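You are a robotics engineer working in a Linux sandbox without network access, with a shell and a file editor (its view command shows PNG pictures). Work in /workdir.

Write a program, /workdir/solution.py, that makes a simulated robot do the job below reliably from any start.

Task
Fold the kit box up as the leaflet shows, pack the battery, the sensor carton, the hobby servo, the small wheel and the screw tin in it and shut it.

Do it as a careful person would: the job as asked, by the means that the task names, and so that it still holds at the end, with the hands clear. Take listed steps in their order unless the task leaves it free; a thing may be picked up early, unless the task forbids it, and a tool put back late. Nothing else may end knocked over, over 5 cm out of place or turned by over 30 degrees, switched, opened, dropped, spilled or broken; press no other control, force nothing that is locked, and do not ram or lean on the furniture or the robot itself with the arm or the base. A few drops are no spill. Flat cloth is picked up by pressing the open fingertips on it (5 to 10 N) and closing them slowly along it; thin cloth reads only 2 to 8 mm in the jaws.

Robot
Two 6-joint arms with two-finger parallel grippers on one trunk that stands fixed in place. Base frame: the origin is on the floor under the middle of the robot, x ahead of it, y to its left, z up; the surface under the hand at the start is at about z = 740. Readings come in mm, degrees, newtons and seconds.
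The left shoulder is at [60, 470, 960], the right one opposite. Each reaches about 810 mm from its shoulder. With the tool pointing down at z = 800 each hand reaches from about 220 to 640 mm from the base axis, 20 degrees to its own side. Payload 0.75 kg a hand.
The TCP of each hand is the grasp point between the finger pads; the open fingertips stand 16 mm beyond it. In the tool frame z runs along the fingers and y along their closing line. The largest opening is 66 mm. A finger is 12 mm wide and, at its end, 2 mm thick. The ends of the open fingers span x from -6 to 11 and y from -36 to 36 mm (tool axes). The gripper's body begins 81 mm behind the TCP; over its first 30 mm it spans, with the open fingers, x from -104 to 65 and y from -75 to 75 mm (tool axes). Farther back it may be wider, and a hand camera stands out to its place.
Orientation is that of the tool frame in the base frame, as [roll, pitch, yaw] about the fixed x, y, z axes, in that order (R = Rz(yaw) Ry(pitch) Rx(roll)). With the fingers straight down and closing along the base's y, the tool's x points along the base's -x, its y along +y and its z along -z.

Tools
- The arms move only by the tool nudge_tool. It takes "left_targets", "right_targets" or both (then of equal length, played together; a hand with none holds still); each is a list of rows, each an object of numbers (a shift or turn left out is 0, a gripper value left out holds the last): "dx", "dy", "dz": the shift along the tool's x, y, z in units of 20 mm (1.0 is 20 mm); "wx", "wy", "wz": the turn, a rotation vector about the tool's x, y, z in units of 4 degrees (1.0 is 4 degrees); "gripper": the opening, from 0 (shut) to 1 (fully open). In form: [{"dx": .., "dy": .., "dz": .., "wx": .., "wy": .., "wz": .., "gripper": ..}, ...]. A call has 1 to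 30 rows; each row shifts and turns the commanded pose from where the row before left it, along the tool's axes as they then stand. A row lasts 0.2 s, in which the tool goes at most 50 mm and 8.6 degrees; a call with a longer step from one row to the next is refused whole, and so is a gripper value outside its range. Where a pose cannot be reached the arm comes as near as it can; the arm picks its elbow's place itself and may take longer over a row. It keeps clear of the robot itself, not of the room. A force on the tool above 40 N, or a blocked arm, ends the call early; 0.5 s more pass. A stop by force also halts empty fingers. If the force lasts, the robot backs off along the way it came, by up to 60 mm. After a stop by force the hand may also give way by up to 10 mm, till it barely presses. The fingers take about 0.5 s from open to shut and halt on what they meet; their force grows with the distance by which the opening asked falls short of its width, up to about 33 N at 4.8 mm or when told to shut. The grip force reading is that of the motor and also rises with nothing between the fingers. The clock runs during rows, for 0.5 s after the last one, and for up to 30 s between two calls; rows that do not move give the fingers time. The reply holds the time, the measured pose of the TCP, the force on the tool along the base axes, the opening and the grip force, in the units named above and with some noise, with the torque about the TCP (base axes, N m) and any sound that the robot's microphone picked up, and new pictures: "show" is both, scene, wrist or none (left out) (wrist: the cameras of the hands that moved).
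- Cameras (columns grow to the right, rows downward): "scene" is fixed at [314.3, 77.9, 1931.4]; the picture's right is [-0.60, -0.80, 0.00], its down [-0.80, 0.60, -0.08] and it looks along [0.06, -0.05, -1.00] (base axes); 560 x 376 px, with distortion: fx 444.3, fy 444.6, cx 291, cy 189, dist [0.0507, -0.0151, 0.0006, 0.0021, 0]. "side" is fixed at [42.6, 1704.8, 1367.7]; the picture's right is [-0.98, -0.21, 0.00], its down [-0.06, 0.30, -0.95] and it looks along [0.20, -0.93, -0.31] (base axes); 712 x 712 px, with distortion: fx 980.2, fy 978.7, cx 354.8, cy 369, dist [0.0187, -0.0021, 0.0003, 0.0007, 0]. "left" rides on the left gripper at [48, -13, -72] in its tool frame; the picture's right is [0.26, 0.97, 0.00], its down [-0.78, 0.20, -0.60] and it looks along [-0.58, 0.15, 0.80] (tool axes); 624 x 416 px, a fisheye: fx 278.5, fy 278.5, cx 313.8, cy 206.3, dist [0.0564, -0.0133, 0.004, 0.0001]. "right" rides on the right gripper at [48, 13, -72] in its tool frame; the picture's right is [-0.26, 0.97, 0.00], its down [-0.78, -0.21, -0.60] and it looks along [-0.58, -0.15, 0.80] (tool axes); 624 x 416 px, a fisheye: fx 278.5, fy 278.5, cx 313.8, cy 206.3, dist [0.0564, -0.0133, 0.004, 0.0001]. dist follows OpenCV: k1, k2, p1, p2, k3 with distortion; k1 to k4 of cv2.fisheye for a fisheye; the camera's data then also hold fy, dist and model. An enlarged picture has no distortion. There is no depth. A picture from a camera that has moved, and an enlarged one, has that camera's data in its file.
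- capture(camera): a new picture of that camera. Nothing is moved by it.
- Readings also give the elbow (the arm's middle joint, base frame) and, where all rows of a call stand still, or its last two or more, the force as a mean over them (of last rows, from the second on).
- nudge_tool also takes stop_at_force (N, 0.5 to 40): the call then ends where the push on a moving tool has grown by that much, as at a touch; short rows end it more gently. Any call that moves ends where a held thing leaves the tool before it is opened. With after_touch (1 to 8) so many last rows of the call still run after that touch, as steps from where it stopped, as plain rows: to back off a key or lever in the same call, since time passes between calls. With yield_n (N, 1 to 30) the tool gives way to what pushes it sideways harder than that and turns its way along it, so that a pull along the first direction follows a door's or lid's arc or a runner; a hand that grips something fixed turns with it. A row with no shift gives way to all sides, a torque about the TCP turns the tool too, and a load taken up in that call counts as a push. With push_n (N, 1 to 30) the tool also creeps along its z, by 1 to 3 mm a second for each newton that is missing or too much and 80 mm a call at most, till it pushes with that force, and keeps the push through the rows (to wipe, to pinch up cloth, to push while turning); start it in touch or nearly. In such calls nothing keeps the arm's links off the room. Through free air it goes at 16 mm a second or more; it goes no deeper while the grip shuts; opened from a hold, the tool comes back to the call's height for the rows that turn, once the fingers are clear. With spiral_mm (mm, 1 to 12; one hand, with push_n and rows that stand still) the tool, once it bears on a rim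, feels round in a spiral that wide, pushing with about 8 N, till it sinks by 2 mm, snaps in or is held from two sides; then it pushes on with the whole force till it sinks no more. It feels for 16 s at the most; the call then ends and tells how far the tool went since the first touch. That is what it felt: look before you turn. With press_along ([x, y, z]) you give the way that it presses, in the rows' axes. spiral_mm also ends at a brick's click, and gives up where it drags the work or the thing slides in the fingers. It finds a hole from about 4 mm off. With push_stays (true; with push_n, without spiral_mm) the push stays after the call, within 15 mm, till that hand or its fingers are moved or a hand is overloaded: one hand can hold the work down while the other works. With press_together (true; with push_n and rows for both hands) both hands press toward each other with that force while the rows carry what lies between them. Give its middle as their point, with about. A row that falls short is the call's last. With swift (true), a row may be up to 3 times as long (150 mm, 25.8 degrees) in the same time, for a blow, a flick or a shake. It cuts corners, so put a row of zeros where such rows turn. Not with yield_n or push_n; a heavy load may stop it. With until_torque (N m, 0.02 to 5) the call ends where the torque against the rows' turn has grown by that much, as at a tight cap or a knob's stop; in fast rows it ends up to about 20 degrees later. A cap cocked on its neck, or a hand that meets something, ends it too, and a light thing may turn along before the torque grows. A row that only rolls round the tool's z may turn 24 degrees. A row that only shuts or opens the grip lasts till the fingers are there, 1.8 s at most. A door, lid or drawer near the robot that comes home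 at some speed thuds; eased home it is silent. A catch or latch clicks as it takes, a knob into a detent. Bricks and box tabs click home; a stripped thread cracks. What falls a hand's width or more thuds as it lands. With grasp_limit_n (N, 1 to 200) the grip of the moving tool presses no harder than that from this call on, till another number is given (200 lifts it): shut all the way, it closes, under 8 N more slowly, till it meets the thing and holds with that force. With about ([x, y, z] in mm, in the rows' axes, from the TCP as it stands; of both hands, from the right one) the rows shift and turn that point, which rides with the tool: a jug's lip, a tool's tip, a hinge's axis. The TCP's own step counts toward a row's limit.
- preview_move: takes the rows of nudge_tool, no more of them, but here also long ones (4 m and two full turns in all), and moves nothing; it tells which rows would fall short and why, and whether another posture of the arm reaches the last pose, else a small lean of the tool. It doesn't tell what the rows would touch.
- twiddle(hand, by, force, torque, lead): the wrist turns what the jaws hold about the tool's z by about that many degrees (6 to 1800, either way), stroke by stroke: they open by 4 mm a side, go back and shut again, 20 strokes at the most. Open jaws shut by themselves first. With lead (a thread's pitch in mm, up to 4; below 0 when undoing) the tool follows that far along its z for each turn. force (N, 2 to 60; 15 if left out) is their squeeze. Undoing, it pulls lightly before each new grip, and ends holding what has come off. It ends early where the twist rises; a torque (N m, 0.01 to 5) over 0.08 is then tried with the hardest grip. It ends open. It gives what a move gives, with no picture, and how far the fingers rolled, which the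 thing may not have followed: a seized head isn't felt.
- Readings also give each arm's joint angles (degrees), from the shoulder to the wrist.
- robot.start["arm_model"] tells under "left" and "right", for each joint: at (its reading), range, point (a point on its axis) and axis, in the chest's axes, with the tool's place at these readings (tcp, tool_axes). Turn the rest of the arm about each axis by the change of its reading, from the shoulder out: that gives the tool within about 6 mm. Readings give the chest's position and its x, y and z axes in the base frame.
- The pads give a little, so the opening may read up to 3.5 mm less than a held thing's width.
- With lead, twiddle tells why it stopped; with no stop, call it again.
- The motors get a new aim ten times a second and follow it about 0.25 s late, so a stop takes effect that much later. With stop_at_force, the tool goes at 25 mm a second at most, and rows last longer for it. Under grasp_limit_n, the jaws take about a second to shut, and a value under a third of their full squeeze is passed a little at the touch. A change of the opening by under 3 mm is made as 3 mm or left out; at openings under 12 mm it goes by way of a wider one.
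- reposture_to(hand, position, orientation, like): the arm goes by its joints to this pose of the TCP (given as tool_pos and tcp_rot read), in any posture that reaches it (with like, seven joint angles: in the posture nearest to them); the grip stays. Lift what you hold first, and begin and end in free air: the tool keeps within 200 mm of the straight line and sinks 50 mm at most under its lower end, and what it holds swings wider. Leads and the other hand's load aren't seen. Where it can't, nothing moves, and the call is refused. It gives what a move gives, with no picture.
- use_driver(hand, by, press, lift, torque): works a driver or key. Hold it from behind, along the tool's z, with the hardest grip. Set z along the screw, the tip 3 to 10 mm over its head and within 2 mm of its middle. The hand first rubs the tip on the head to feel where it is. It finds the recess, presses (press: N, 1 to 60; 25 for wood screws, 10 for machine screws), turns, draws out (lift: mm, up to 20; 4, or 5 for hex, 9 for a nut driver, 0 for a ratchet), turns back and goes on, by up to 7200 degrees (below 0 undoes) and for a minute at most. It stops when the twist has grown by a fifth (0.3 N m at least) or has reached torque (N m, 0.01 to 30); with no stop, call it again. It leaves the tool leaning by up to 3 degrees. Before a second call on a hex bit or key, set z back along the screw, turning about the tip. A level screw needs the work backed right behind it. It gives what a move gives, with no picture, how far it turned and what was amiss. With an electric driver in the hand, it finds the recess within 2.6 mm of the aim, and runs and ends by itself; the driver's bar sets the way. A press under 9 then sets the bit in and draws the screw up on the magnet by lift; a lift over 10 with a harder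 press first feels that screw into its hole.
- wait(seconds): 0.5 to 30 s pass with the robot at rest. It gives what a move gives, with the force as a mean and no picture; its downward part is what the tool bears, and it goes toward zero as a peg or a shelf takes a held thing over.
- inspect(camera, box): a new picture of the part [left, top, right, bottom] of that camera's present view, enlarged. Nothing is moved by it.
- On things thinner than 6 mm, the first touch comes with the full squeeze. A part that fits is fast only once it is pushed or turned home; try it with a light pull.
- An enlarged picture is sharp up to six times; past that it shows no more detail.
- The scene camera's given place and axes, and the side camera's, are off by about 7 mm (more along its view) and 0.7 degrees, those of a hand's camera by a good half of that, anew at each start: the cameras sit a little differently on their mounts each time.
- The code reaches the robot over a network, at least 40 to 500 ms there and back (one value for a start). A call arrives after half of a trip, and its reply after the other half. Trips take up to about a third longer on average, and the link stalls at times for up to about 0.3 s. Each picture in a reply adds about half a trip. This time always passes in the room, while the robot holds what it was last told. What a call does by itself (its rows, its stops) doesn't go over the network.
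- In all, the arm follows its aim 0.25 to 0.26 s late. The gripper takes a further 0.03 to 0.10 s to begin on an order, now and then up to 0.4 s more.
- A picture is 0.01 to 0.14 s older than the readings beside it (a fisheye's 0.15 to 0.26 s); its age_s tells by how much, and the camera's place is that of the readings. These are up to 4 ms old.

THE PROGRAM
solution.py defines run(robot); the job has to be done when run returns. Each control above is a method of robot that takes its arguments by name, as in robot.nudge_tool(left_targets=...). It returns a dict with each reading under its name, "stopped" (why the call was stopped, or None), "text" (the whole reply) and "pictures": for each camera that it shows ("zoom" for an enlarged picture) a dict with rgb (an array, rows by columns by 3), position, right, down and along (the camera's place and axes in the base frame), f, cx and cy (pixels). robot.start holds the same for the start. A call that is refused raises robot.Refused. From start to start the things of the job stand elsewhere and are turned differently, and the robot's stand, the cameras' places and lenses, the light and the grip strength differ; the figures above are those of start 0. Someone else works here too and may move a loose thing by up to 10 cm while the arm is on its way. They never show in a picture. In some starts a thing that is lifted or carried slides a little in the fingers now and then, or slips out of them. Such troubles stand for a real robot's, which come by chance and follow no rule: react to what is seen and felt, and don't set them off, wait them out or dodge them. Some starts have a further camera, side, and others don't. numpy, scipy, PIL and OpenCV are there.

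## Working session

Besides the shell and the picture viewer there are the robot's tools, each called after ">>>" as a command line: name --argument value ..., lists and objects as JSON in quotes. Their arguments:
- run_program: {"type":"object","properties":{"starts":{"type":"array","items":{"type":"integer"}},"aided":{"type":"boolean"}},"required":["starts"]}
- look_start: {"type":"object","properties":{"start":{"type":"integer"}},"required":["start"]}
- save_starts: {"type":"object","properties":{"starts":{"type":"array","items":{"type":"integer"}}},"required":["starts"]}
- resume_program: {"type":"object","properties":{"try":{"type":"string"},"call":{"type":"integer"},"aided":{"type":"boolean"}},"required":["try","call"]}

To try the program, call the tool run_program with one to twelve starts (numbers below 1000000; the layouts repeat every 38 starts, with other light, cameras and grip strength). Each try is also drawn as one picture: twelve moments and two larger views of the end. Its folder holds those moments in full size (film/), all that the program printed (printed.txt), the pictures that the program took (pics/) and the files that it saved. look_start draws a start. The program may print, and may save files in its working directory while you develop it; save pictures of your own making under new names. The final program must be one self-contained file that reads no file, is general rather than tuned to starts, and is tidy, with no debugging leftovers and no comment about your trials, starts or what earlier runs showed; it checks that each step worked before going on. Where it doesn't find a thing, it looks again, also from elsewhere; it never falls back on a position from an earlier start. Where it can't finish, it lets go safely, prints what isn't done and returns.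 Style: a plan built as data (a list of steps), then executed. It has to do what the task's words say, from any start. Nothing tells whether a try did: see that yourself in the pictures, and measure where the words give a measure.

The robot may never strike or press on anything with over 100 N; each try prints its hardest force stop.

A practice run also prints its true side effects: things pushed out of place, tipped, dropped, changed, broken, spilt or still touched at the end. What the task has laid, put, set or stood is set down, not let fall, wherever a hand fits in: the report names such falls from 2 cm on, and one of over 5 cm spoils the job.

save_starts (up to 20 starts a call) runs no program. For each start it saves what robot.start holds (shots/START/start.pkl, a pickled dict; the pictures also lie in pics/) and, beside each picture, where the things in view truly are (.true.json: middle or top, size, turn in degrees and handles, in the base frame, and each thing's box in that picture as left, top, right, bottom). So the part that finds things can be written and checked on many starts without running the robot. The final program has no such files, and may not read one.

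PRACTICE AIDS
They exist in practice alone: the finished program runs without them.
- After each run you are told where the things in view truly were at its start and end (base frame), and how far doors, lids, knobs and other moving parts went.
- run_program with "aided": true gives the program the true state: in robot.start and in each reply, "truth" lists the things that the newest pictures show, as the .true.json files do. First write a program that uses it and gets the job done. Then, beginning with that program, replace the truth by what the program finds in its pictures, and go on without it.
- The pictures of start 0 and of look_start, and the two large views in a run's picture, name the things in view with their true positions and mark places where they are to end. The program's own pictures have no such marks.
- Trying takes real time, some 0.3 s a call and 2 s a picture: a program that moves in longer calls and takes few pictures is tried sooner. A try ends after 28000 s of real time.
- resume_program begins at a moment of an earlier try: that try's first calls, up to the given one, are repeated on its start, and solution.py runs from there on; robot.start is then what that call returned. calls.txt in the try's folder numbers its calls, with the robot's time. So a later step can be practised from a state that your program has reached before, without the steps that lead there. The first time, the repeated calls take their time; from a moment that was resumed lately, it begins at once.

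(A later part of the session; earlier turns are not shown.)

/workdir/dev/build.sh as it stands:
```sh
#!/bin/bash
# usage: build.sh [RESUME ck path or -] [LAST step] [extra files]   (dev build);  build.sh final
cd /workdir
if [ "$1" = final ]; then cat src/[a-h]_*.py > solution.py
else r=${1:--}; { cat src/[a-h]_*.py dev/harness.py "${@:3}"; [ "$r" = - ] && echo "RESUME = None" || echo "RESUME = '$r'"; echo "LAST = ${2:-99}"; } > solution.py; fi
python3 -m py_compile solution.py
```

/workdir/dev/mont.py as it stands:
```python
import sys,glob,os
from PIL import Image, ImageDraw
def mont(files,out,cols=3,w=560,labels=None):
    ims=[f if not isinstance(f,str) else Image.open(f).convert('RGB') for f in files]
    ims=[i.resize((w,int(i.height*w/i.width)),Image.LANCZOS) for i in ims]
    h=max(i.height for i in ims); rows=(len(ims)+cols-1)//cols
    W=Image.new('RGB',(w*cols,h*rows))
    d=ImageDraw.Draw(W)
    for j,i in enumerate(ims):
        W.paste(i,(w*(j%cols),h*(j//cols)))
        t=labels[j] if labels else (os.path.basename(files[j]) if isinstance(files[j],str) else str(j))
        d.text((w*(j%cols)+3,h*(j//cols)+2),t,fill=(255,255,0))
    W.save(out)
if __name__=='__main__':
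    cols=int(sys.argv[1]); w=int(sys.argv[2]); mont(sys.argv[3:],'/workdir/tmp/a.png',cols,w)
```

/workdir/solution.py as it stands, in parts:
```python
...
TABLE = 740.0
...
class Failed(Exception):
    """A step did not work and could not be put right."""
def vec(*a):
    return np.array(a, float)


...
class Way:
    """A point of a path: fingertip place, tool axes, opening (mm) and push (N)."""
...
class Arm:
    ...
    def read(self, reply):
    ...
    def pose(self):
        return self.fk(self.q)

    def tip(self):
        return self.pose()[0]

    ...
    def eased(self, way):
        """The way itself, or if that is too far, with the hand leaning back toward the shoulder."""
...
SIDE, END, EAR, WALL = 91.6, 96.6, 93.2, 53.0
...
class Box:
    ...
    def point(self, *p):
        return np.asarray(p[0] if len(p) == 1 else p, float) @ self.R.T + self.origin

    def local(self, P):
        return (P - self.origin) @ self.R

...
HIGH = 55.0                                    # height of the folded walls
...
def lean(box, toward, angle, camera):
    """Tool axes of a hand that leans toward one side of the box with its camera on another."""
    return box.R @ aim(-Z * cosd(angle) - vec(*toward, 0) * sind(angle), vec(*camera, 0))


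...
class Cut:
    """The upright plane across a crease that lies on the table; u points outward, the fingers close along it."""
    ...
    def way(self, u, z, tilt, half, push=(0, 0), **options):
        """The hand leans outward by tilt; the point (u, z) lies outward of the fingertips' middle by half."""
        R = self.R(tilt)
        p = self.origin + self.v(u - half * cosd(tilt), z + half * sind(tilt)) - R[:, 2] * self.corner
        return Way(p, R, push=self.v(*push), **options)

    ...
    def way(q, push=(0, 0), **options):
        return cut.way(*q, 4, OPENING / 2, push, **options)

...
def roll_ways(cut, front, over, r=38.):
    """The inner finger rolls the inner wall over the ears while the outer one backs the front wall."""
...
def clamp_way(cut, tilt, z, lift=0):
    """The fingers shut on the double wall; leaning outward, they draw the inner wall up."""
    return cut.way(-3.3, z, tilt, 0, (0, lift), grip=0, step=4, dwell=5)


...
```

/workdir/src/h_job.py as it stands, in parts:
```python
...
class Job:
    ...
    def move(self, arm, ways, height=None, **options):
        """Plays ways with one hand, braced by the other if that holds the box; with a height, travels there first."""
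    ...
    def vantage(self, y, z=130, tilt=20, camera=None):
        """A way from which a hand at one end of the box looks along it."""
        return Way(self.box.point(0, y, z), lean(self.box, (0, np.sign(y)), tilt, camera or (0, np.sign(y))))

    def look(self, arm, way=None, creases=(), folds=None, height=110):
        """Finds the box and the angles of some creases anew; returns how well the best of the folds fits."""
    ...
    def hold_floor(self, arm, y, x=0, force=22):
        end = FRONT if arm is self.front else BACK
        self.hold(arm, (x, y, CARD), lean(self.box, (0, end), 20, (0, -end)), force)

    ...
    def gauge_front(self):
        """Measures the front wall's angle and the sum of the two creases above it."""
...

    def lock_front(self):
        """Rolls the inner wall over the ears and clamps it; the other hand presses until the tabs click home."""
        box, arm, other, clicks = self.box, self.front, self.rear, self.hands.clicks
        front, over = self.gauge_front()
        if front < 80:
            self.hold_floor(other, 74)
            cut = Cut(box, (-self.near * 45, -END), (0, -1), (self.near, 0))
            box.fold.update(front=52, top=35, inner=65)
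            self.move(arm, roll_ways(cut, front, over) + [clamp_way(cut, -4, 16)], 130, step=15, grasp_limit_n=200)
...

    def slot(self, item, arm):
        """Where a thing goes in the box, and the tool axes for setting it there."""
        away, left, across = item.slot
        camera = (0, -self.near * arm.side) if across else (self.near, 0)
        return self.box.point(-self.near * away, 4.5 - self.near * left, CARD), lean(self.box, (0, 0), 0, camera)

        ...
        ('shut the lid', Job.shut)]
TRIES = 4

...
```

>>> resume_program --try "056_start16" --call 87 --aided true

```text
start 16: the program ran to its end; ended at 340 s after 20 calls; force stops 0; side effects: none; picture: runs/067_start16/film.png
truly, at the start (base frame, mm): kit box middle [474.0, -54.0, 741.0], turned 4.0 degrees; battery middle [458.0, 367.0, 749.0], turned 6.0 degrees; kit box inside top [474.0, -53.0, 743.0], turned 4.0 degrees; sensor carton middle [593.0, 356.0, 750.0], turned -173.0 degrees; hobby servo middle [351.0, 405.0, 750.0], turned -38.0 degrees; small wheel middle [423.0, -364.0, 750.0], turned -20.0 degrees; screw tin middle [615.0, -302.0, 750.0], turned -137.0 degrees; kit box left lid wing middle [348.0, 182.0, 741.0], turned to 0.0 degrees (shut 90.0, open 0.0); kit box lid middle [456.0, 186.0, 741.0], turned to 0.0 degrees (shut 90.0, open 0.0); kit box lid flap middle [447.0, 299.0, 741.0], turned to 0.0 degrees (shut 90.0, open 0.0); kit box left side middle [356.0, -63.0, 741.0], turned to 0.0 degrees (shut 90.0, open 0.0); kit box left back ear middle [347.0, 59.0, 741.0], turned to 0.0 degrees (shut 90.0, open 0.0); kit box left front ear middle [366.0, -186.0, 741.0], turned to -0.0 degrees (shut 90.0, open 0.0); kit box back wall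 middle [465.0, 69.0, 741.0], turned to -0.0 degrees (shut 90.0, open 0.0); kit box right lid wing middle [563.0, 198.0, 741.0], turned to 0.0 degrees (shut 90.0, open 0.0); kit box front wall middle [484.0, -177.0, 741.0], turned to -0.0 degrees (shut 90.0, open 0.0)
truly, at the end (base frame, mm): kit box middle [415.0, -52.0, 742.0], turned -2.0 degrees; battery middle [460.0, 443.0, 749.0], turned 6.0 degrees; kit box inside top [415.0, -51.0, 743.0], turned -2.0 degrees; sensor carton middle [593.0, 356.0, 750.0], turned -173.0 degrees; hobby servo middle [351.0, 405.0, 750.0], turned -38.0 degrees; small wheel middle [423.0, -364.0, 750.0], turned -20.0 degrees; screw tin middle [615.0, -302.0, 750.0], turned -137.0 degrees; kit box wall top middle [412.0, -146.0, 795.0], turned to 81.6 degrees (shut 90.0, open 0.0); kit box front wall middle [412.0, -149.0, 768.0], turned to 89.5 degrees (shut 90.0, open 0.0); kit box inner wall middle [412.0, -142.0, 769.0], turned to 97.5 degrees (shut 90.0, open 0.0); kit box left front ear middle [351.0, -144.0, 767.0], turned to 89.6 degrees (shut 90.0, open 0.0); kit box back wall middle [419.0, 71.0, 742.0], turned to -0.0 degrees (shut 90.0, open 0.0); kit box right back ear middle [530.0, 59.0, 768.0], turned to -42.4 degrees (shut 90.0, open 0.0); kit box left back ear middle [309.0, 67.0, 768.0], turned to -39.6 degrees (shut 90.0, open 0.0); kit box right side middle [507.0, -56.0, 768.0], turned to 90.0 degrees (shut 90.0, open 0.0); kit box left side middle [324.0, -50.0, 768.0], turned to 91.4 degrees (shut 90.0, open 0.0)
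truly, parts that move: kit box left lid wing turns from 90 (shut) to 0 (open) degrees: 0 at the start, 0 to 0 on the way, 0 at the end; kit box lid turns from 90 (shut) to 0 (open) degrees: 0 at the start, 0 to 0 on the way, 0 at the end; kit box lid flap turns from 90 (shut) to 0 (open) degrees: 0 at the start, 0 to 0 on the way, 0 at the end; kit box left side turns from 90 (shut) to 0 (open) degrees: 0 at the start, 0 to 91.9 on the way, 91.4 at the end; kit box left back ear turns from 90 (shut) to 0 (open) degrees: 0 at the start, -39.6 to 0 on the way, -39.6 at the end; kit box left front ear turns from 90 (shut) to 0 (open) degrees: -0 at the start, -0 to 90.7 on the way, 89.6 at the end; kit box back wall turns from 90 (shut) to 0 (open) degrees: -0 at the start, -0 to 0.2 on the way, -0 at the end; kit box right lid wing turns from 90 (shut) to 0 (open) degrees: 0 at the start, 0 to 0 on the way, 0 at the end
```

```bash
cd /workdir; for r in $(ls runs | tail -3); do echo $r; cat runs/$r/out.txt | sed 's/ Rbe=[-0-9]*//; s/ Lbe=[-0-9]*//' | cut -c1-200; done
```

```text
065_start0
69 == 9 fold down the inner wall t=240
70  look l [407.4  47.2 180. ] err [ 0.4 -2.8 -1. ] share 0.91/2 s44 front=45(45) inner=14(16) | front=45 top=1 inner=16 Rs=92 Ls=87 Lfe=86
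72    miss [1.3 7.1 8.2] l [-44 -86  24] F[ 5 -2  7] w20 | r [ 2 74  4] F[-3 -4 23] w0
73   peek m front=89 top=96 inner=64 Rfe=90 Ls=90 Lfe=90
74 !! {'heard': 'click, click'}
75   peek m front=90 top=81 inner=100 Rfe=90 Ls=90 Lfe=90
75    now l [-43 -91  25] F[ 5 -3  3] w9 | r [ 3 74  4] F[-3 -4 22] w0
76    miss [ 3.9  1.6 -1.5] l [-44 -92  25] F[ 3 -1  2] w9 | r [ 79 -87  55] F[ 0  3 29] w0
77   peek m front=90 top=82 inner=99 Rs=91 Rfe=90 Ls=90 Lfe=90
79   peek m front=90 top=82 inner=99 Rs=91 Rfe=90 Ls=90 Lfe=90
79    now l [-44 -91  26] F[ 2 -1  4] w9 | r [ 75 -88  82] F[-1 -2 -1] w0
81   peek m front=90 top=82 inner=99 Rfe=90 Ls=90 Lfe=90
81    now l [-44 -91  26] F[ 1 -1  3] w9 | r [ -2 101 129] F[-2 -3 -1] w0
83   peek m front=90 top=81 inner=98 Rfe=90 Ls=90 Lfe=90
83    now l [-43 -93  95] F[-1  0 -2] w45 | r [ -1 102 129] F[-3 -2  0] w0
84  look l [404.7  48.1 179.8] err [-2.3 -1.9 -0.2] share 0.83/1   | 
85   peek trouble front=90 top=81 inner=98 Rfe=90 Ls=90 Lfe=90
87   peek m front=90 top=81 inner=98 Rfe=90 Ls=90 Lfe=90
87    now l [  -1 -152  152] F[-1  1  1] w66 | r [ -3 103 130] F[-2 -3  0] w0
89   peek m front=90 top=81 inner=98 Rfe=90 Ls=90 Lfe=90
89    now l [  -1 -151  150] F[0 0 1] w66 | r [ -3 103 150] F[0 0 0] w0
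89 DONE t=283
066_start5
82 == 9 fold down the inner wall t=319
83  look l [374.   58.7 181.2] err [-0.   2.7  0.2] share 0.84/2 s37 front=46(45) inner=12(15) | front=45 top=1 inner=15 Rs=92 Ls=87 Lfe=89
85    miss [1.1 5.6 9.7] l [-44 -88  26] F[ 4 -3  7] w20 | r [ 2 74  5] F[-1 -2 23] w0
86   peek m front=89 top=96 inner=64 Rfe=90 Ls=90 Lfe=90
87 !! {'heard': 'click, click'}
88   peek m front=90 top=80 inner=100 Rfe=90 Ls=90 Lfe=90
88    now l [-43 -92  29] F[ 4 -3  1] w9 | r [ 2 74  5] F[-1 -2 23] w0
89    miss [ 1.9 -1.3  2.9] l [-45 -94  28] F[ 1 -2 -1] w9 | r [ 77 -91  59] F[ 0  3 27] w0
90   peek m front=90 top=82 inner=98 Rs=91 Rfe=90 Ls=90 Lfe=90
92   peek m front=90 top=82 inner=98 Rs=91 Rfe=90 Ls=90 Lfe=90
92    now l [-45 -93  28] F[ 2 -1  2] w9 | r [ 76 -90  82] F[-2  0 -2] w0
94   peek m front=90 top=82 inner=98 Rfe=90 Ls=90 Lfe=90
94    now l [-45 -93  28] F[ 1 -1  1] w9 | r [ -2 100 131] F[-3 -3 -1] w0
96   peek m front=90 top=82 inner=97 Rfe=90 Ls=90 Lfe=90
96    now l [-44 -94 100] F[ 0  0 -2] w45 | r [ -1 100 131] F[-2 -2 -1] w0
97  look l [371.5  60.6 181. ] err [-4.5  4.6 -0. ] share 0.82/1   | 
98   peek trouble front=90 top=82 inner=97 Rfe=90 Ls=90 Lfe=90
100   peek m front=90 top=82 inner=97 Rfe=90 Ls=90 Lfe=90
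100    now l [   1 -149  154] F[-1  0  1] w66 | r [ -3 103 132] F[-2 -3 -1] w0
102   peek m front=90 top=82 inner=97 Rfe=90 Ls=90 Lfe=90
102    now l [   1 -149  153] F[ 0 -1  1] w66 | r [ -3 104 151] F[0 0 1] w0
102 DONE t=370
067_start16
87 == 9 fold down the inner wall t=296
88  look r [411.7 -54.9  -2.3] err [-3.3 -1.9 -0.3] share 0.87/2 s41 front=45(46) inner=14(15) | front=46 top=3 inner=15 Rs=87 Rfe=86 Ls=92
90    miss [0.6 5.7 6.9] l [ 0 73  3] F[ 1 -1 24] w0 | r [ 46 -88  23] F[-3 -3  7] w20
91   peek m front=89 top=95 inner=65 Rs=90 Rfe=90 Lfe=90
92 !! {'heard': 'click, click'}
93   peek m front=90 top=80 inner=100 Rs=90 Rfe=90 Lfe=90
93    now l [ 0 72  3] F[ 1 -2 23] w0 | r [ 45 -93  24] F[-4 -4  2] w9
94    miss [-2.2  1.6 -2.4] l [-77 -89  54] F[ 1  2 30] w0 | r [ 46 -93  24] F[-3 -4  2] w9
95   peek m front=90 top=82 inner=98 Rs=90 Rfe=90 Ls=91 Lfe=90
97   peek m front=90 top=82 inner=98 Rs=90 Rfe=90 Ls=91 Lfe=90
97    now l [-75 -91  84] F[ 2 -3 -2] w0 | r [ 46 -93  24] F[-2 -2  3] w9
99   peek m front=90 top=82 inner=98 Rs=90 Rfe=90 Lfe=90
99    now l [  2 102 129] F[ 2 -1 -1] w0 | r [ 46 -92  24] F[-2 -2  2] w9
101   peek m front=90 top=82 inner=98 Rs=90 Rfe=90 Lfe=90
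101    now l [  1 102 129] F[ 3 -3 -1] w0 | r [ 46 -92  94] F[ 0  0 -2] w45
102  look r [410.  -53.5  -2.1] err [-5.  -1.5 -0.1] share 0.81/1   | 
103   peek trouble front=90 top=82 inner=98 Rs=90 Ls=91 Lfe=90
105   peek m front=90 top=82 inner=98 Rs=90 Ls=91 Lfe=90
105    now l [  3 103 151] F[0 1 0] w0 | r [  -1 -151  129] F[ 3  1 -1] w66
107   peek m front=90 top=82 inner=98 Rs=90 Ls=91 Lfe=90
107    now l [  3 103 149] F[-1  1  0] w0 | r [  -1 -151  151] F[0 0 1] w66
107 DONE t=339
```

```bash
cd /workdir && python3 - <<'E'
p='src/h_job.py'; s=open(p).read()
a=s.index('    def lock_front'); b=s.index('    def slot(')
s=s[:a]+'''    def press_wall(self, y):
        """The rear hand presses on the top of the double wall."""
        box, arm = self.box, self.rear
        p = box.point(self.near * 75, y, HIGH + 2)
        R = arm.eased(Way(p + Z * 25, lean(box, (0, 1), 22, (0, -1)))).R
        self.move(arm, [Way(p + Z * 25, R, 0), Way(p + Z * 8, R, step=8, dwell=1),
                        Way(p, R, push=box.R @ vec(0, -2, -14), step=1.5),
                        Way(p - Z, R, push=box.R @ vec(0, -3, -27), step=.5, dwell=5)], 80)
        self.move(arm, [Way(p + Z * 3, R, step=1), Way(p + Z * 25, R, step=10), self.vantage(100, 130, 20, (0, -1))])

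    def lock_front(self):
        """Rolls the inner wall over the ears, clamps it and works it up and down until its tabs click into the floor."""
        box, arm, clicks = self.box, self.front, self.hands.clicks
        front, over = self.gauge_front()
        self.hold_floor(self.rear, 74)
        cut = Cut(box, (-self.near * 45, -END), (0, -1), (self.near, 0))
        box.fold.update(front=52, top=35, inner=65)
        roll = roll_ways(cut, front, over) if front < 80 else [cut.way(-3.3, z, 0, 0, grip=40) for z in (75, 16)]
        self.move(arm, roll + [clamp_way(cut, -4, 16)], 130, step=15, grasp_limit_n=200)
        for tilt in (10, 16):
            if arm.width > 11.5:
                z = arm.tip()[2] - TABLE
                self.move(arm, [clamp_way(cut, tilt, z + 1, 4), clamp_way(cut, -4, z - 1)])
        for shift in (3, 0, 6):
            if self.hands.clicks < clicks + 2 and arm.width < 11.5:
                self.press_wall(box.local(arm.tip())[1] + shift)
        p, R = arm.pose()
        self.move(arm, [Way(p, R, 45, dwell=2), Way(p + Z * 70, R)], step=15)
        if self.hands.clicks < clicks + 2 and front < 80:
            raise Failed('the tabs did not click')
        box.fold.update({'front': 90, 'top': 82, 'inner': 98, ('side', 1): 90, ('side', -1): 90,
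                         ('front ear', 1): 90, ('front ear', -1): 90})
        self.look(arm, self.vantage(-150))

'''+s[b:]
open(p,'w').write(s)
E
ls runs/065_start0/ck* runs/066_start5/ck* runs/067_start16/ck*; dev/build.sh 065_start0/ck_84.pkl,066_start5/ck_97.pkl,067_start16/ck_102.pkl 99 && sed -i 's/^TRIES = 4/TRIES = 2/' solution.py; tail -3 runs/065_start0/calls.txt | cut -c1-200
```

```text
runs/065_start0/ck_69.pkl
runs/065_start0/ck_84.pkl
runs/066_start5/ck_82.pkl
runs/066_start5/ck_97.pkl
runs/067_start16/ck_102.pkl
runs/067_start16/ck_87.pkl
87 280.2 s inspect
88 282.7 s nudge_tool
89 282.8 s inspect
```

>>> resume_program --try "065_start0" --call 84 --aided true

```text
start 0: the program ran to its end; ended at 753 s after 134 calls; force stops 0; side effects: none; picture: runs/068_start0/film.png
truly, at the start (base frame, mm): kit box middle [410.0, 48.0, 741.0], turned 179.0 degrees; battery middle [540.0, 304.0, 749.0], turned 128.0 degrees; kit box inside top [410.0, 46.0, 743.0], turned 179.0 degrees; sensor carton middle [483.0, 406.0, 750.0], turned -41.0 degrees; hobby servo middle [301.0, 436.0, 750.0], turned 20.0 degrees; small wheel middle [341.0, -412.0, 750.0], turned 125.0 degrees; screw tin middle [435.0, -381.0, 750.0], turned 57.0 degrees; kit box right back ear middle [289.0, -72.0, 741.0], turned to 0.0 degrees (shut 90.0, open 0.0); kit box back wall middle [407.0, -76.0, 741.0], turned to -0.0 degrees (shut 90.0, open 0.0); kit box right lid wing middle [296.0, -194.0, 741.0], turned to 0.0 degrees (shut 90.0, open 0.0); kit box lid middle [404.0, -194.0, 741.0], turned to 0.0 degrees (shut 90.0, open 0.0); kit box right side middle [292.0, 51.0, 741.0], turned to 0.0 degrees (shut 90.0, open 0.0); kit box wall top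 middle [414.0, 201.0, 741.0], turned to -0.0 degrees (shut 90.0, open 0.0); kit box front wall middle [413.0, 171.0, 741.0], turned to -0.0 degrees (shut 90.0, open 0.0); kit box inner wall middle [415.0, 230.0, 741.0], turned to -0.0 degrees (shut 90.0, open 0.0); kit box right front ear middle [295.0, 173.0, 741.0], turned to -0.0 degrees (shut 90.0, open 0.0)
truly, at the end (base frame, mm): kit box middle [410.0, 24.0, 741.0], turned -179.0 degrees; battery middle [383.0, 19.0, 752.0], turned -179.0 degrees; kit box inside top [410.0, 22.0, 743.0], turned -179.0 degrees; sensor carton middle [446.0, 65.0, 753.0], turned -89.0 degrees; hobby servo middle [372.0, 70.0, 753.0], turned 0.0 degrees; small wheel middle [443.0, -26.0, 753.0], turned -156.0 degrees; screw tin middle [374.0, -37.0, 753.0], turned 104.0 degrees; kit box wall top middle [409.0, 117.0, 794.0], turned to 94.8 degrees (shut 90.0, open 0.0); kit box back wall middle [411.0, -74.0, 768.0], turned to 87.8 degrees (shut 90.0, open 0.0); kit box front wall middle [409.0, 120.0, 768.0], turned to 89.5 degrees (shut 90.0, open 0.0); kit box inner wall middle [409.0, 113.0, 768.0], turned to 84.4 degrees (shut 90.0, open 0.0); kit box right back ear middle [349.0, -70.0, 767.0], turned to 89.6 degrees (shut 90.0, open 0.0); kit box lid flap middle [409.0, 109.0, 766.0], turned to 85.5 degrees (shut 90.0, open 0.0); kit box left back ear middle [473.0, -69.0, 768.0], turned to 89.5 degrees (shut 90.0, open 0.0); kit box right front ear middle [347.0, 116.0, 767.0], turned to 89.6 degrees (shut 90.0, open 0.0); kit box lid middle [410.0, 17.0, 791.0], turned to 94.2 degrees (shut 90.0, open 0.0)
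truly, parts that move: kit box right back ear turns from 90 (shut) to 0 (open) degrees: 0 at the start, -39.3 to 156.1 on the way, 89.6 at the end; kit box back wall turns from 90 (shut) to 0 (open) degrees: -0 at the start, -0.7 to 90.5 on the way, 87.8 at the end; kit box right lid wing turns from 90 (shut) to 0 (open) degrees: 0 at the start, 0 to 163.9 on the way, 96.7 at the end; kit box lid turns from 90 (shut) to 0 (open) degrees: 0 at the start, -2.7 to 94.2 on the way, 94.2 at the end; kit box right side turns from 90 (shut) to 0 (open) degrees: 0 at the start, 0 to 91.9 on the way, 91.2 at the end; kit box wall top turns from 90 (shut) to 0 (open) degrees: -0 at the start, -0 to 95.9 on the way, 94.8 at the end; kit box front wall turns from 90 (shut) to 0 (open) degrees: -0 at the start, -0 to 90.5 on the way, 89.5 at the end; kit box inner wall turns from 90 (shut) to 0 (open) degrees: -0 at the start, -0 to 99.7 on the way, 84.4 at the end
```

```bash
cd /workdir; cat > dev/o.sh <<'E'
#!/bin/bash
# o.sh RUN [from step] [to step]: the log without the static angles
awk -v a="${2:-0}" -v b="${3:-99}" '/^[0-9]+ == /{on=($3>=a && $3<=b)} on' /workdir/runs/$1/out.txt | sed -E 's/ (top|inner)=[-0-9]+ (inner)=[-0-9]+ / /; s/ [LR]fe=(89|90|91)( |$)/ /g; s/ front=(89|90)( |$)/ /; s/ [LR]s=(89|90|91)( |$)/ /g; s/  +/ /g; s/\[ /[/g' | cut -c1-230
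E
chmod +x dev/o.sh; dev/o.sh $(ls runs | tail -1)
```

```text
84 == 10 fold in the far back ear t=277
86 look r [407.3 46.6 179.9] err [0.3 -3.4 -0.1] share 0.69/2 s28 Lbe=-43(-43) | Rbe=-39 Lbe=-43
88 miss [3.7 -4.2 0.7] l [4 -35 5] F[3 -6 29] w0 | r [2 150 130] F[-2 -1 1] w66
89 miss [-5.6 4.1 2.7] l [4 -35 5] F[-4 1 23] w0 | r [-41 71 18] F[4 3 2] w31
92 look r [406.4 45.8 180.1] err [-0.6 -4.2 0.1] share 0.64/10 s33 Lbe=89(91) | Ls=90 Lbe=91
92 == 11 fold in the near back ear t=310
93 look r [406.7 46.6 180.1] err [-0.3 -3.4 0.1] share 0.64/10 s29 Rbe=-40(?) | Ls=90 Lbe=91
94 miss [3.3 -1.7 1.7] l [4 -35 5] F[-3 3 21] w0 | r [39 65 17] F[1 2 2] w30
97 look r [405.9 46.1 180.2] err [-0.1 -3.9 0.2] share 0.62/10 s30 Rbe=91(92) | Rbe=92 Lbe=91
97 == 12 slide the lid between the hands t=330
98 look r [405.6 44.7 180.1] err [-0.4 -5.3 0.1] share 0.75/1 | 
99 miss [2.9 -2.6 0.9] l [3 -33 5] F[4 -4 20] w0 | r [-1 250 149] F[-2 -1 -1] w66
100 miss [3.2 3.2 -0.8] l [3 -33 5] F[4 -5 20] w0 | r [3 285 3] F[5 3 21] w0
102 look r [413.5 134.3 180.2] err [2.5 -2.7 -0.8] share 0.70/1 | 
102 == 13 fold up the near wing t=346
103 look r [411. 131.9 180.4] err [-0. -6.1 -0.6] share 0.81/2 s38 Rw=-1(0) | Rbe=91 
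104 miss [4.5 -1.9 0.8] l [-40 171 5] F[4 -5 28] w0 | r [93 297 107] F[-2 -1 0] w66
105 miss [1. 3.7 -0.6] l [-40 171 5] F[5 -6 28] w0 | r [109 282 2] F[0 -1 21] w60
106 miss [-0.8 1.5 0.1] l [-39 171 5] F[0 0 24] w0 | r [107 280 46] F[-1 -1 -1] w60
107 look r [408.9 133.7 180.5] err [-0.1 -5.3 -0.5] share 0.81/2 s38 Rw=17(17) | back=-1 Rbe=91 Rw=17 Lbe=90
109 miss [1.2 2.8 -4.1] l [-42 172 5] F[-2 0 23] w0 | r [28 281 13] F[0 0 7] w66
112 look r [410.1 133.2 181. ] err [2.1 -5.8 -0. ] share 0.81/2 s10 Rw=96(97) | Rbe=91 Rw=97 Lbe=90
112 == 14 fold up the far wing t=384
113 look r [411.5 125.7 180.9] err [3.5 -13.3 -0.1] share 0.71/2 s34 Lw=-4(0) | Rbe=91 Rw=97 Lbe=90
114 miss [4.1 -1.5 1.6] l [48 171 6] F[3 -6 33] w0 | r [-97 291 107] F[2 1 0] w66
115 miss [2.1 2. -1.6] l [48 171 6] F[3 -5 26] w0 | r [-106 280 0] F[-3 -1 25] w60
116 miss [-1.9 1.1 1. ] l [48 171 6] F[-2 2 24] w0 | r [-110 279 46] F[4 2 1] w59
117 look r [411.4 132.7 180.4] err [3.4 -6.3 -0.6] share 0.79/2 s38 Lw=16(16) | Rbe=91 Rw=97 Lbe=90 Lw=16
119 miss [-13.6 9.7 2.8] l [50 180 6] F[-1 3 23] w0 | r [-40 288 19] F[-10 -2 8] w66
120 miss [-14.1 17.4 -3.5] l [51 181 6] F[-2 2 24] w0 | r [-39 295 8] F[-9 0 6] w66
123 look r [424.7 123.5 173.6] err [0.7 -6.5 -0.4] share 0.77/2 s33 Lw=50(50) | Rbe=91 Rw=97 Lbe=90 Lw=50
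124 miss [1.8 2. -5.5] l [45 178 6] F[-2 2 22] w0 | r [-25 280 11] F[-2 -3 6] w66
127 look r [424.3 122.9 173.5] err [0.3 -7.1 -0.5] share 0.75/2 s26 Lw=103(102) | Rbe=91 Rw=97 Lbe=90 Lw=102
127 == 15 fold up the flap t=442
128 look r [423.4 124.5 173.5] err [-0.6 -5.5 -0.5] share 0.86/2 s35 flap=4(0) | Rbe=91 Rw=97 Lbe=90 Lw=102
129 miss [1.1 -3.3 1.3] l [1 163 6] F[4 -4 25] w0 | r [17 343 105] F[-2 -1 -1] w66
130 miss [1.7 0.4 0.7] l [1 163 6] F[2 -4 29] w0 | r [2 354 2] F[0 -1 22] w58
131 miss [0.4 1.2 0.2] l [1 163 6] F[-3 2 25] w0 | r [0 354 45] F[-2 -3 -1] w58
132 look r [423. 123.4 173.6] err [-1. -5.6 -0.4] share 0.89/2 s36 flap=16(16) | flap=16 Rbe=91 Rw=97 Lbe=90 Lw=102
133 miss [2.5 2. 0.2] l [1 162 6] F[-4 3 22] w0 | r [3 355 2] F[1 0 24] w60
135 miss [0.1 0.9 0.1] l [1 162 6] F[0 0 23] w0 | r [0 354 45] F[-2 -3 -1] w58
136 look r [423.2 123.9 173.5] err [-0.8 -5.1 -0.5] share 0.85/2 s36 flap=22(25) | flap=25 Rbe=91 Rw=97 Lbe=90 Lw=102
137 miss [1.4 -1.9 1.2] l [1 162 6] F[-1 -2 22] w0 | r [1 288 33] F[0 6 2] w66
140 look r [429.6 127.6 173. ] err [5.6 -1.4 -1. ] share 0.89/2 s36 flap=66(66) | flap=66 Rbe=91 Rw=97 Lbe=90 Lw=102
140 == 16 slide the box between the hands t=492
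141 look r [428.4 124.3 173.6] err [4.4 -4.7 -0.4] share 0.62/5 | 
142 miss [1.8 -2.6 0.3] l [2 -33 5] F[4 -3 17] w0 | r [1 245 152] F[1 2 1] w66
143 miss [0.3 3.7 0.4] l [2 -33 5] F[1 -2 17] w0 | r [0 285 4] F[0 0 17] w30
145 look r [415.3 24.6 176.3] err [0.3 -3.4 -0.7] share 0.81/1 | 
146 miss [3.1 -2. 1. ] l [3 -32 5] F[4 -4 21] w0 | r [-9 264 152] F[-1 0 -1] w66
147 miss [0.9 2.8 0.6] l [3 -32 5] F[4 -5 21] w0 | r [1 284 4] F[0 -1 16] w30
149 look r [414. 15. 177.4] err [1. -4. -0.6] share 0.71/1 | 
149 == 17 pack the battery t=523
151 look l [413.5 14. 177.2] err [1.5 -6. -0.8] share 0.79/1 | 
152 look r [413.9 14.1 177.4] err [1.9 -5.9 -0.6] share 0.80/1 | 
153 item battery [541. 299. 128.] 0.85 true [540.0, 304.0, 749.0] 128.0
156 miss [0.7 -1.1 0.5] l [-113 -292 5] F[3 -1 1] w36 | r [3 301 150] F[-2 -1 0] w66
158 look r [413.1 14.5 177.5] err [1.1 -5.5 -0.5] share 0.78/1 | 
159 miss [0.5 -1. 3.3] l [31 4 10] F[1 -3 9] w36 | r [3 301 151] F[-1 -1 0] w66
160 == 18 pack the sensor carton t=553
161 look r [412.5 14.2 177.6] err [0.5 -5.8 -0.4] share 0.83/1 | 
162 item sensor carton [486. 402. 139.] 0.81 true [483.0, 406.0, 750.0] -41.0
167 miss [-0.1 -1. 0.6] l [-145 -352 5] F[3 -1 1] w42 | r [-1 299 152] F[1 0 0] w66
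169 look r [414.4 14.4 177.6] err [2.4 -5.6 -0.4] share 0.66/1 | 
170 miss [0.8 -1.1 3. ] l [-35 -43 9] F[2 -1 7] w42 | r [0 299 152] F[-1 0 0] w66
171 == 19 pack the hobby servo t=577
172 look r [412.5 13.8 177.7] err [0.5 -6.2 -0.3] share 0.83/1 | 
173 item hobby servo [304. 434. 109.] 0.86 true [301.0, 436.0, 750.0] 20.0
176 miss [-0.3 -0.8 0.2] l [121 -407 5] F[1 0 2] w39 | r [-2 299 151] F[0 0 0] w66
178 look r [413.1 14.9 177.6] err [1.1 -5.1 -0.4] share 0.64/5 | 
179 miss [0.6 -1.1 4.5] l [38 -41 11] F[1 -1 12] w39 | r [-2 300 151] F[1 0 0] w66
180 == 20 pack the small wheel t=601
181 look l [413.5 13.9 177.1] err [1.5 -6.1 -0.9] share 0.82/1 | 
182 item small wheel [337. -416. 0.] 0.84 true [341.0, -412.0, 750.0] 125.0
185 miss [1.3 0.1 0.7] l [4 -262 150] F[-2 1 -1] w66 | r [56 432 5] F[2 0 2] w52
187 look l [414.3 13.7 177.2] err [2.3 -6.3 -0.8] share 0.74/1 | 
188 miss [1.9 0.2 1.5] l [5 -262 151] F[-1 1 -1] w66 | r [-31 49 8] F[6 7 9] w52
189 == 21 pack the screw tin t=623
190 look l [413.9 14. 177.2] err [0.9 -6. -0.8] share 0.81/1 | 
191 item screw tin [432. -386. 0.] 0.93 true [435.0, -381.0, 750.0] 57.0
194 miss [-0.2 -0.5 1.1] l [-1 -260 151] F[2 -1 0] w66 | r [-38 397 6] F[2 1 1] w46
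196 look l [413.5 14. 177.3] err [0.5 -6. -0.7] share 0.78/1 | 
197 miss [1.8 0. 1.9] l [-2 -260 151] F[1 -1 0] w66 | r [38 57 8] F[3 4 9] w46
198 == 22 shut the lid t=645
199 look l [411.4 16.5 177.5] err [-1.6 -3.5 -0.5] share 0.33/5 | 
200 look r [412.5 13.6 177.8] err [-0.5 -6.4 -0.2] share 0.86/2 s104 back=0(?) | flap=66 Rw=97 Lw=102
201 miss [5.5 0.1 -2.2] l [6 -86 56] F[0 -1 24] w0 | r [5 337 152] F[-2 -1 -1] w66
202 miss [2.8 -3.9 -0.1] l [6 -86 56] F[-1 1 24] w0 | r [3 328 23] F[0 -2 2] w2
206 look r [413. 16.4 178.1] err [1. -6.6 0.1] share 0.78/2 s52 back=5(?) | lid=-3 flap=66 Ls=90 
209 miss [0.3 0.9 -2.1] l [6 -83 55] F[-5 3 23] w0 | r [0 79 67] F[1 5 2] w66
211 miss [1. 0.2 -1.4] l [1 -151 95] F[-3 2 -1] w0 | r [1 71 57] F[3 4 3] w66
212 miss [3. 6.9 6.1] l [3 -79 65] F[-2 -8 4] w0 | r [-3 73 57] F[2 7 5] w66
214 miss [4.9 -2.4 -5.3] l [5 -60 51] F[-1 1 13] w0 | r [2 66 41] F[0 2 1] w66
217 look l [408.5 16.1 180.3] err [-1.5 -7.9 -0.7] share 0.60/10 s138 back=82(88) lid=94(?) | back=88 flap=86 Rbe=90 Lbe=90
218 peek trouble back=88 flap=86 Rbe=90 Lbe=90
218 DONE t=743
```

View /workdir/runs/068_start0/film.png

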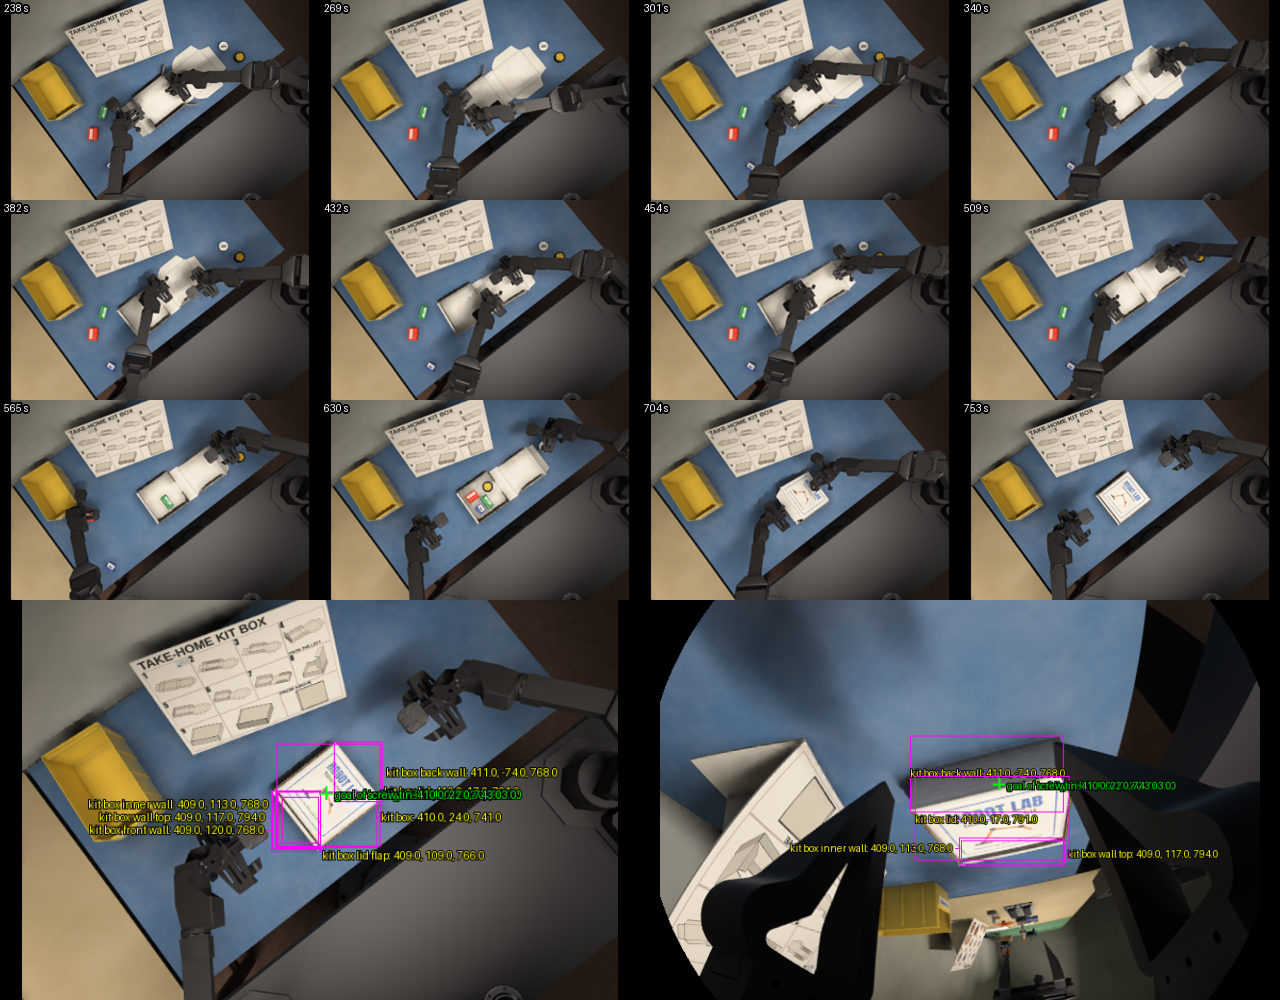

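```bash
cd /workdir; ls runs/068_start0 runs/068_start0/film | tr '\n' ' '; python3 dev/mont.py 3 600 runs/068_start0/p218_trouble.jpg runs/068_start0/o217.jpg runs/068_start0/o199.jpg runs/068_start0/o092.jpg runs/068_start0/o113.jpg runs/068_start0/o141.jpg
```

```text
runs/068_start0: calls.txt ck_102.pkl ck_112.pkl ck_127.pkl ck_140.pkl ck_149.pkl ck_160.pkl ck_171.pkl ck_180.pkl ck_189.pkl ck_198.pkl ck_217.pkl ck_84.pkl ck_92.pkl ck_97.pkl film film.png fixed.pkl log.jsonl o086.jpg o092.jpg o093.jpg o097.jpg o098.jpg o102.jpg o103.jpg o107.jpg o112.jpg o113.jpg o117.jpg o123.jpg o127.jpg o128.jpg o132.jpg o136.jpg o140.jpg o141.jpg o145.jpg o149.jpg o151.jpg o152.jpg o158.jpg o161.jpg o169.jpg o172.jpg o178.jpg o181.jpg o187.jpg o190.jpg o196.jpg o199.jpg o200.jpg o206.jpg o217.jpg out.txt p218_trouble.jpg pics printed.txt solution.py v086.pkl v092.pkl v093.pkl v097.pkl v098.pkl v102.pkl v103.pkl v107.pkl v112.pkl v113.pkl v117.pkl v123.pkl v127.pkl v128.pkl v132.pkl v136.pkl v140.pkl v141.pkl v145.pkl v149.pkl v151.pkl v152.pkl v153.pkl v154.pkl v158.pkl v161.pkl v162.pkl v163.pkl v164.pkl v165.pkl v169.pkl v172.pkl v173.pkl v174.pkl v178.pkl v181.pkl v182.pkl v183.pkl v187.pkl v190.pkl v191.pkl v192.pkl v196.pkl v199.pkl v200.pkl v206.pkl v217.pkl  runs/068_start0/film: 00_238s.png 01_269s.png 02_301s.png 03_340s.png 04_382s.png 05_432s.png 06_454s.png 07_509s.png 08_565s.png 09_630s.png 10_704s.png 11_753s.png 
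```

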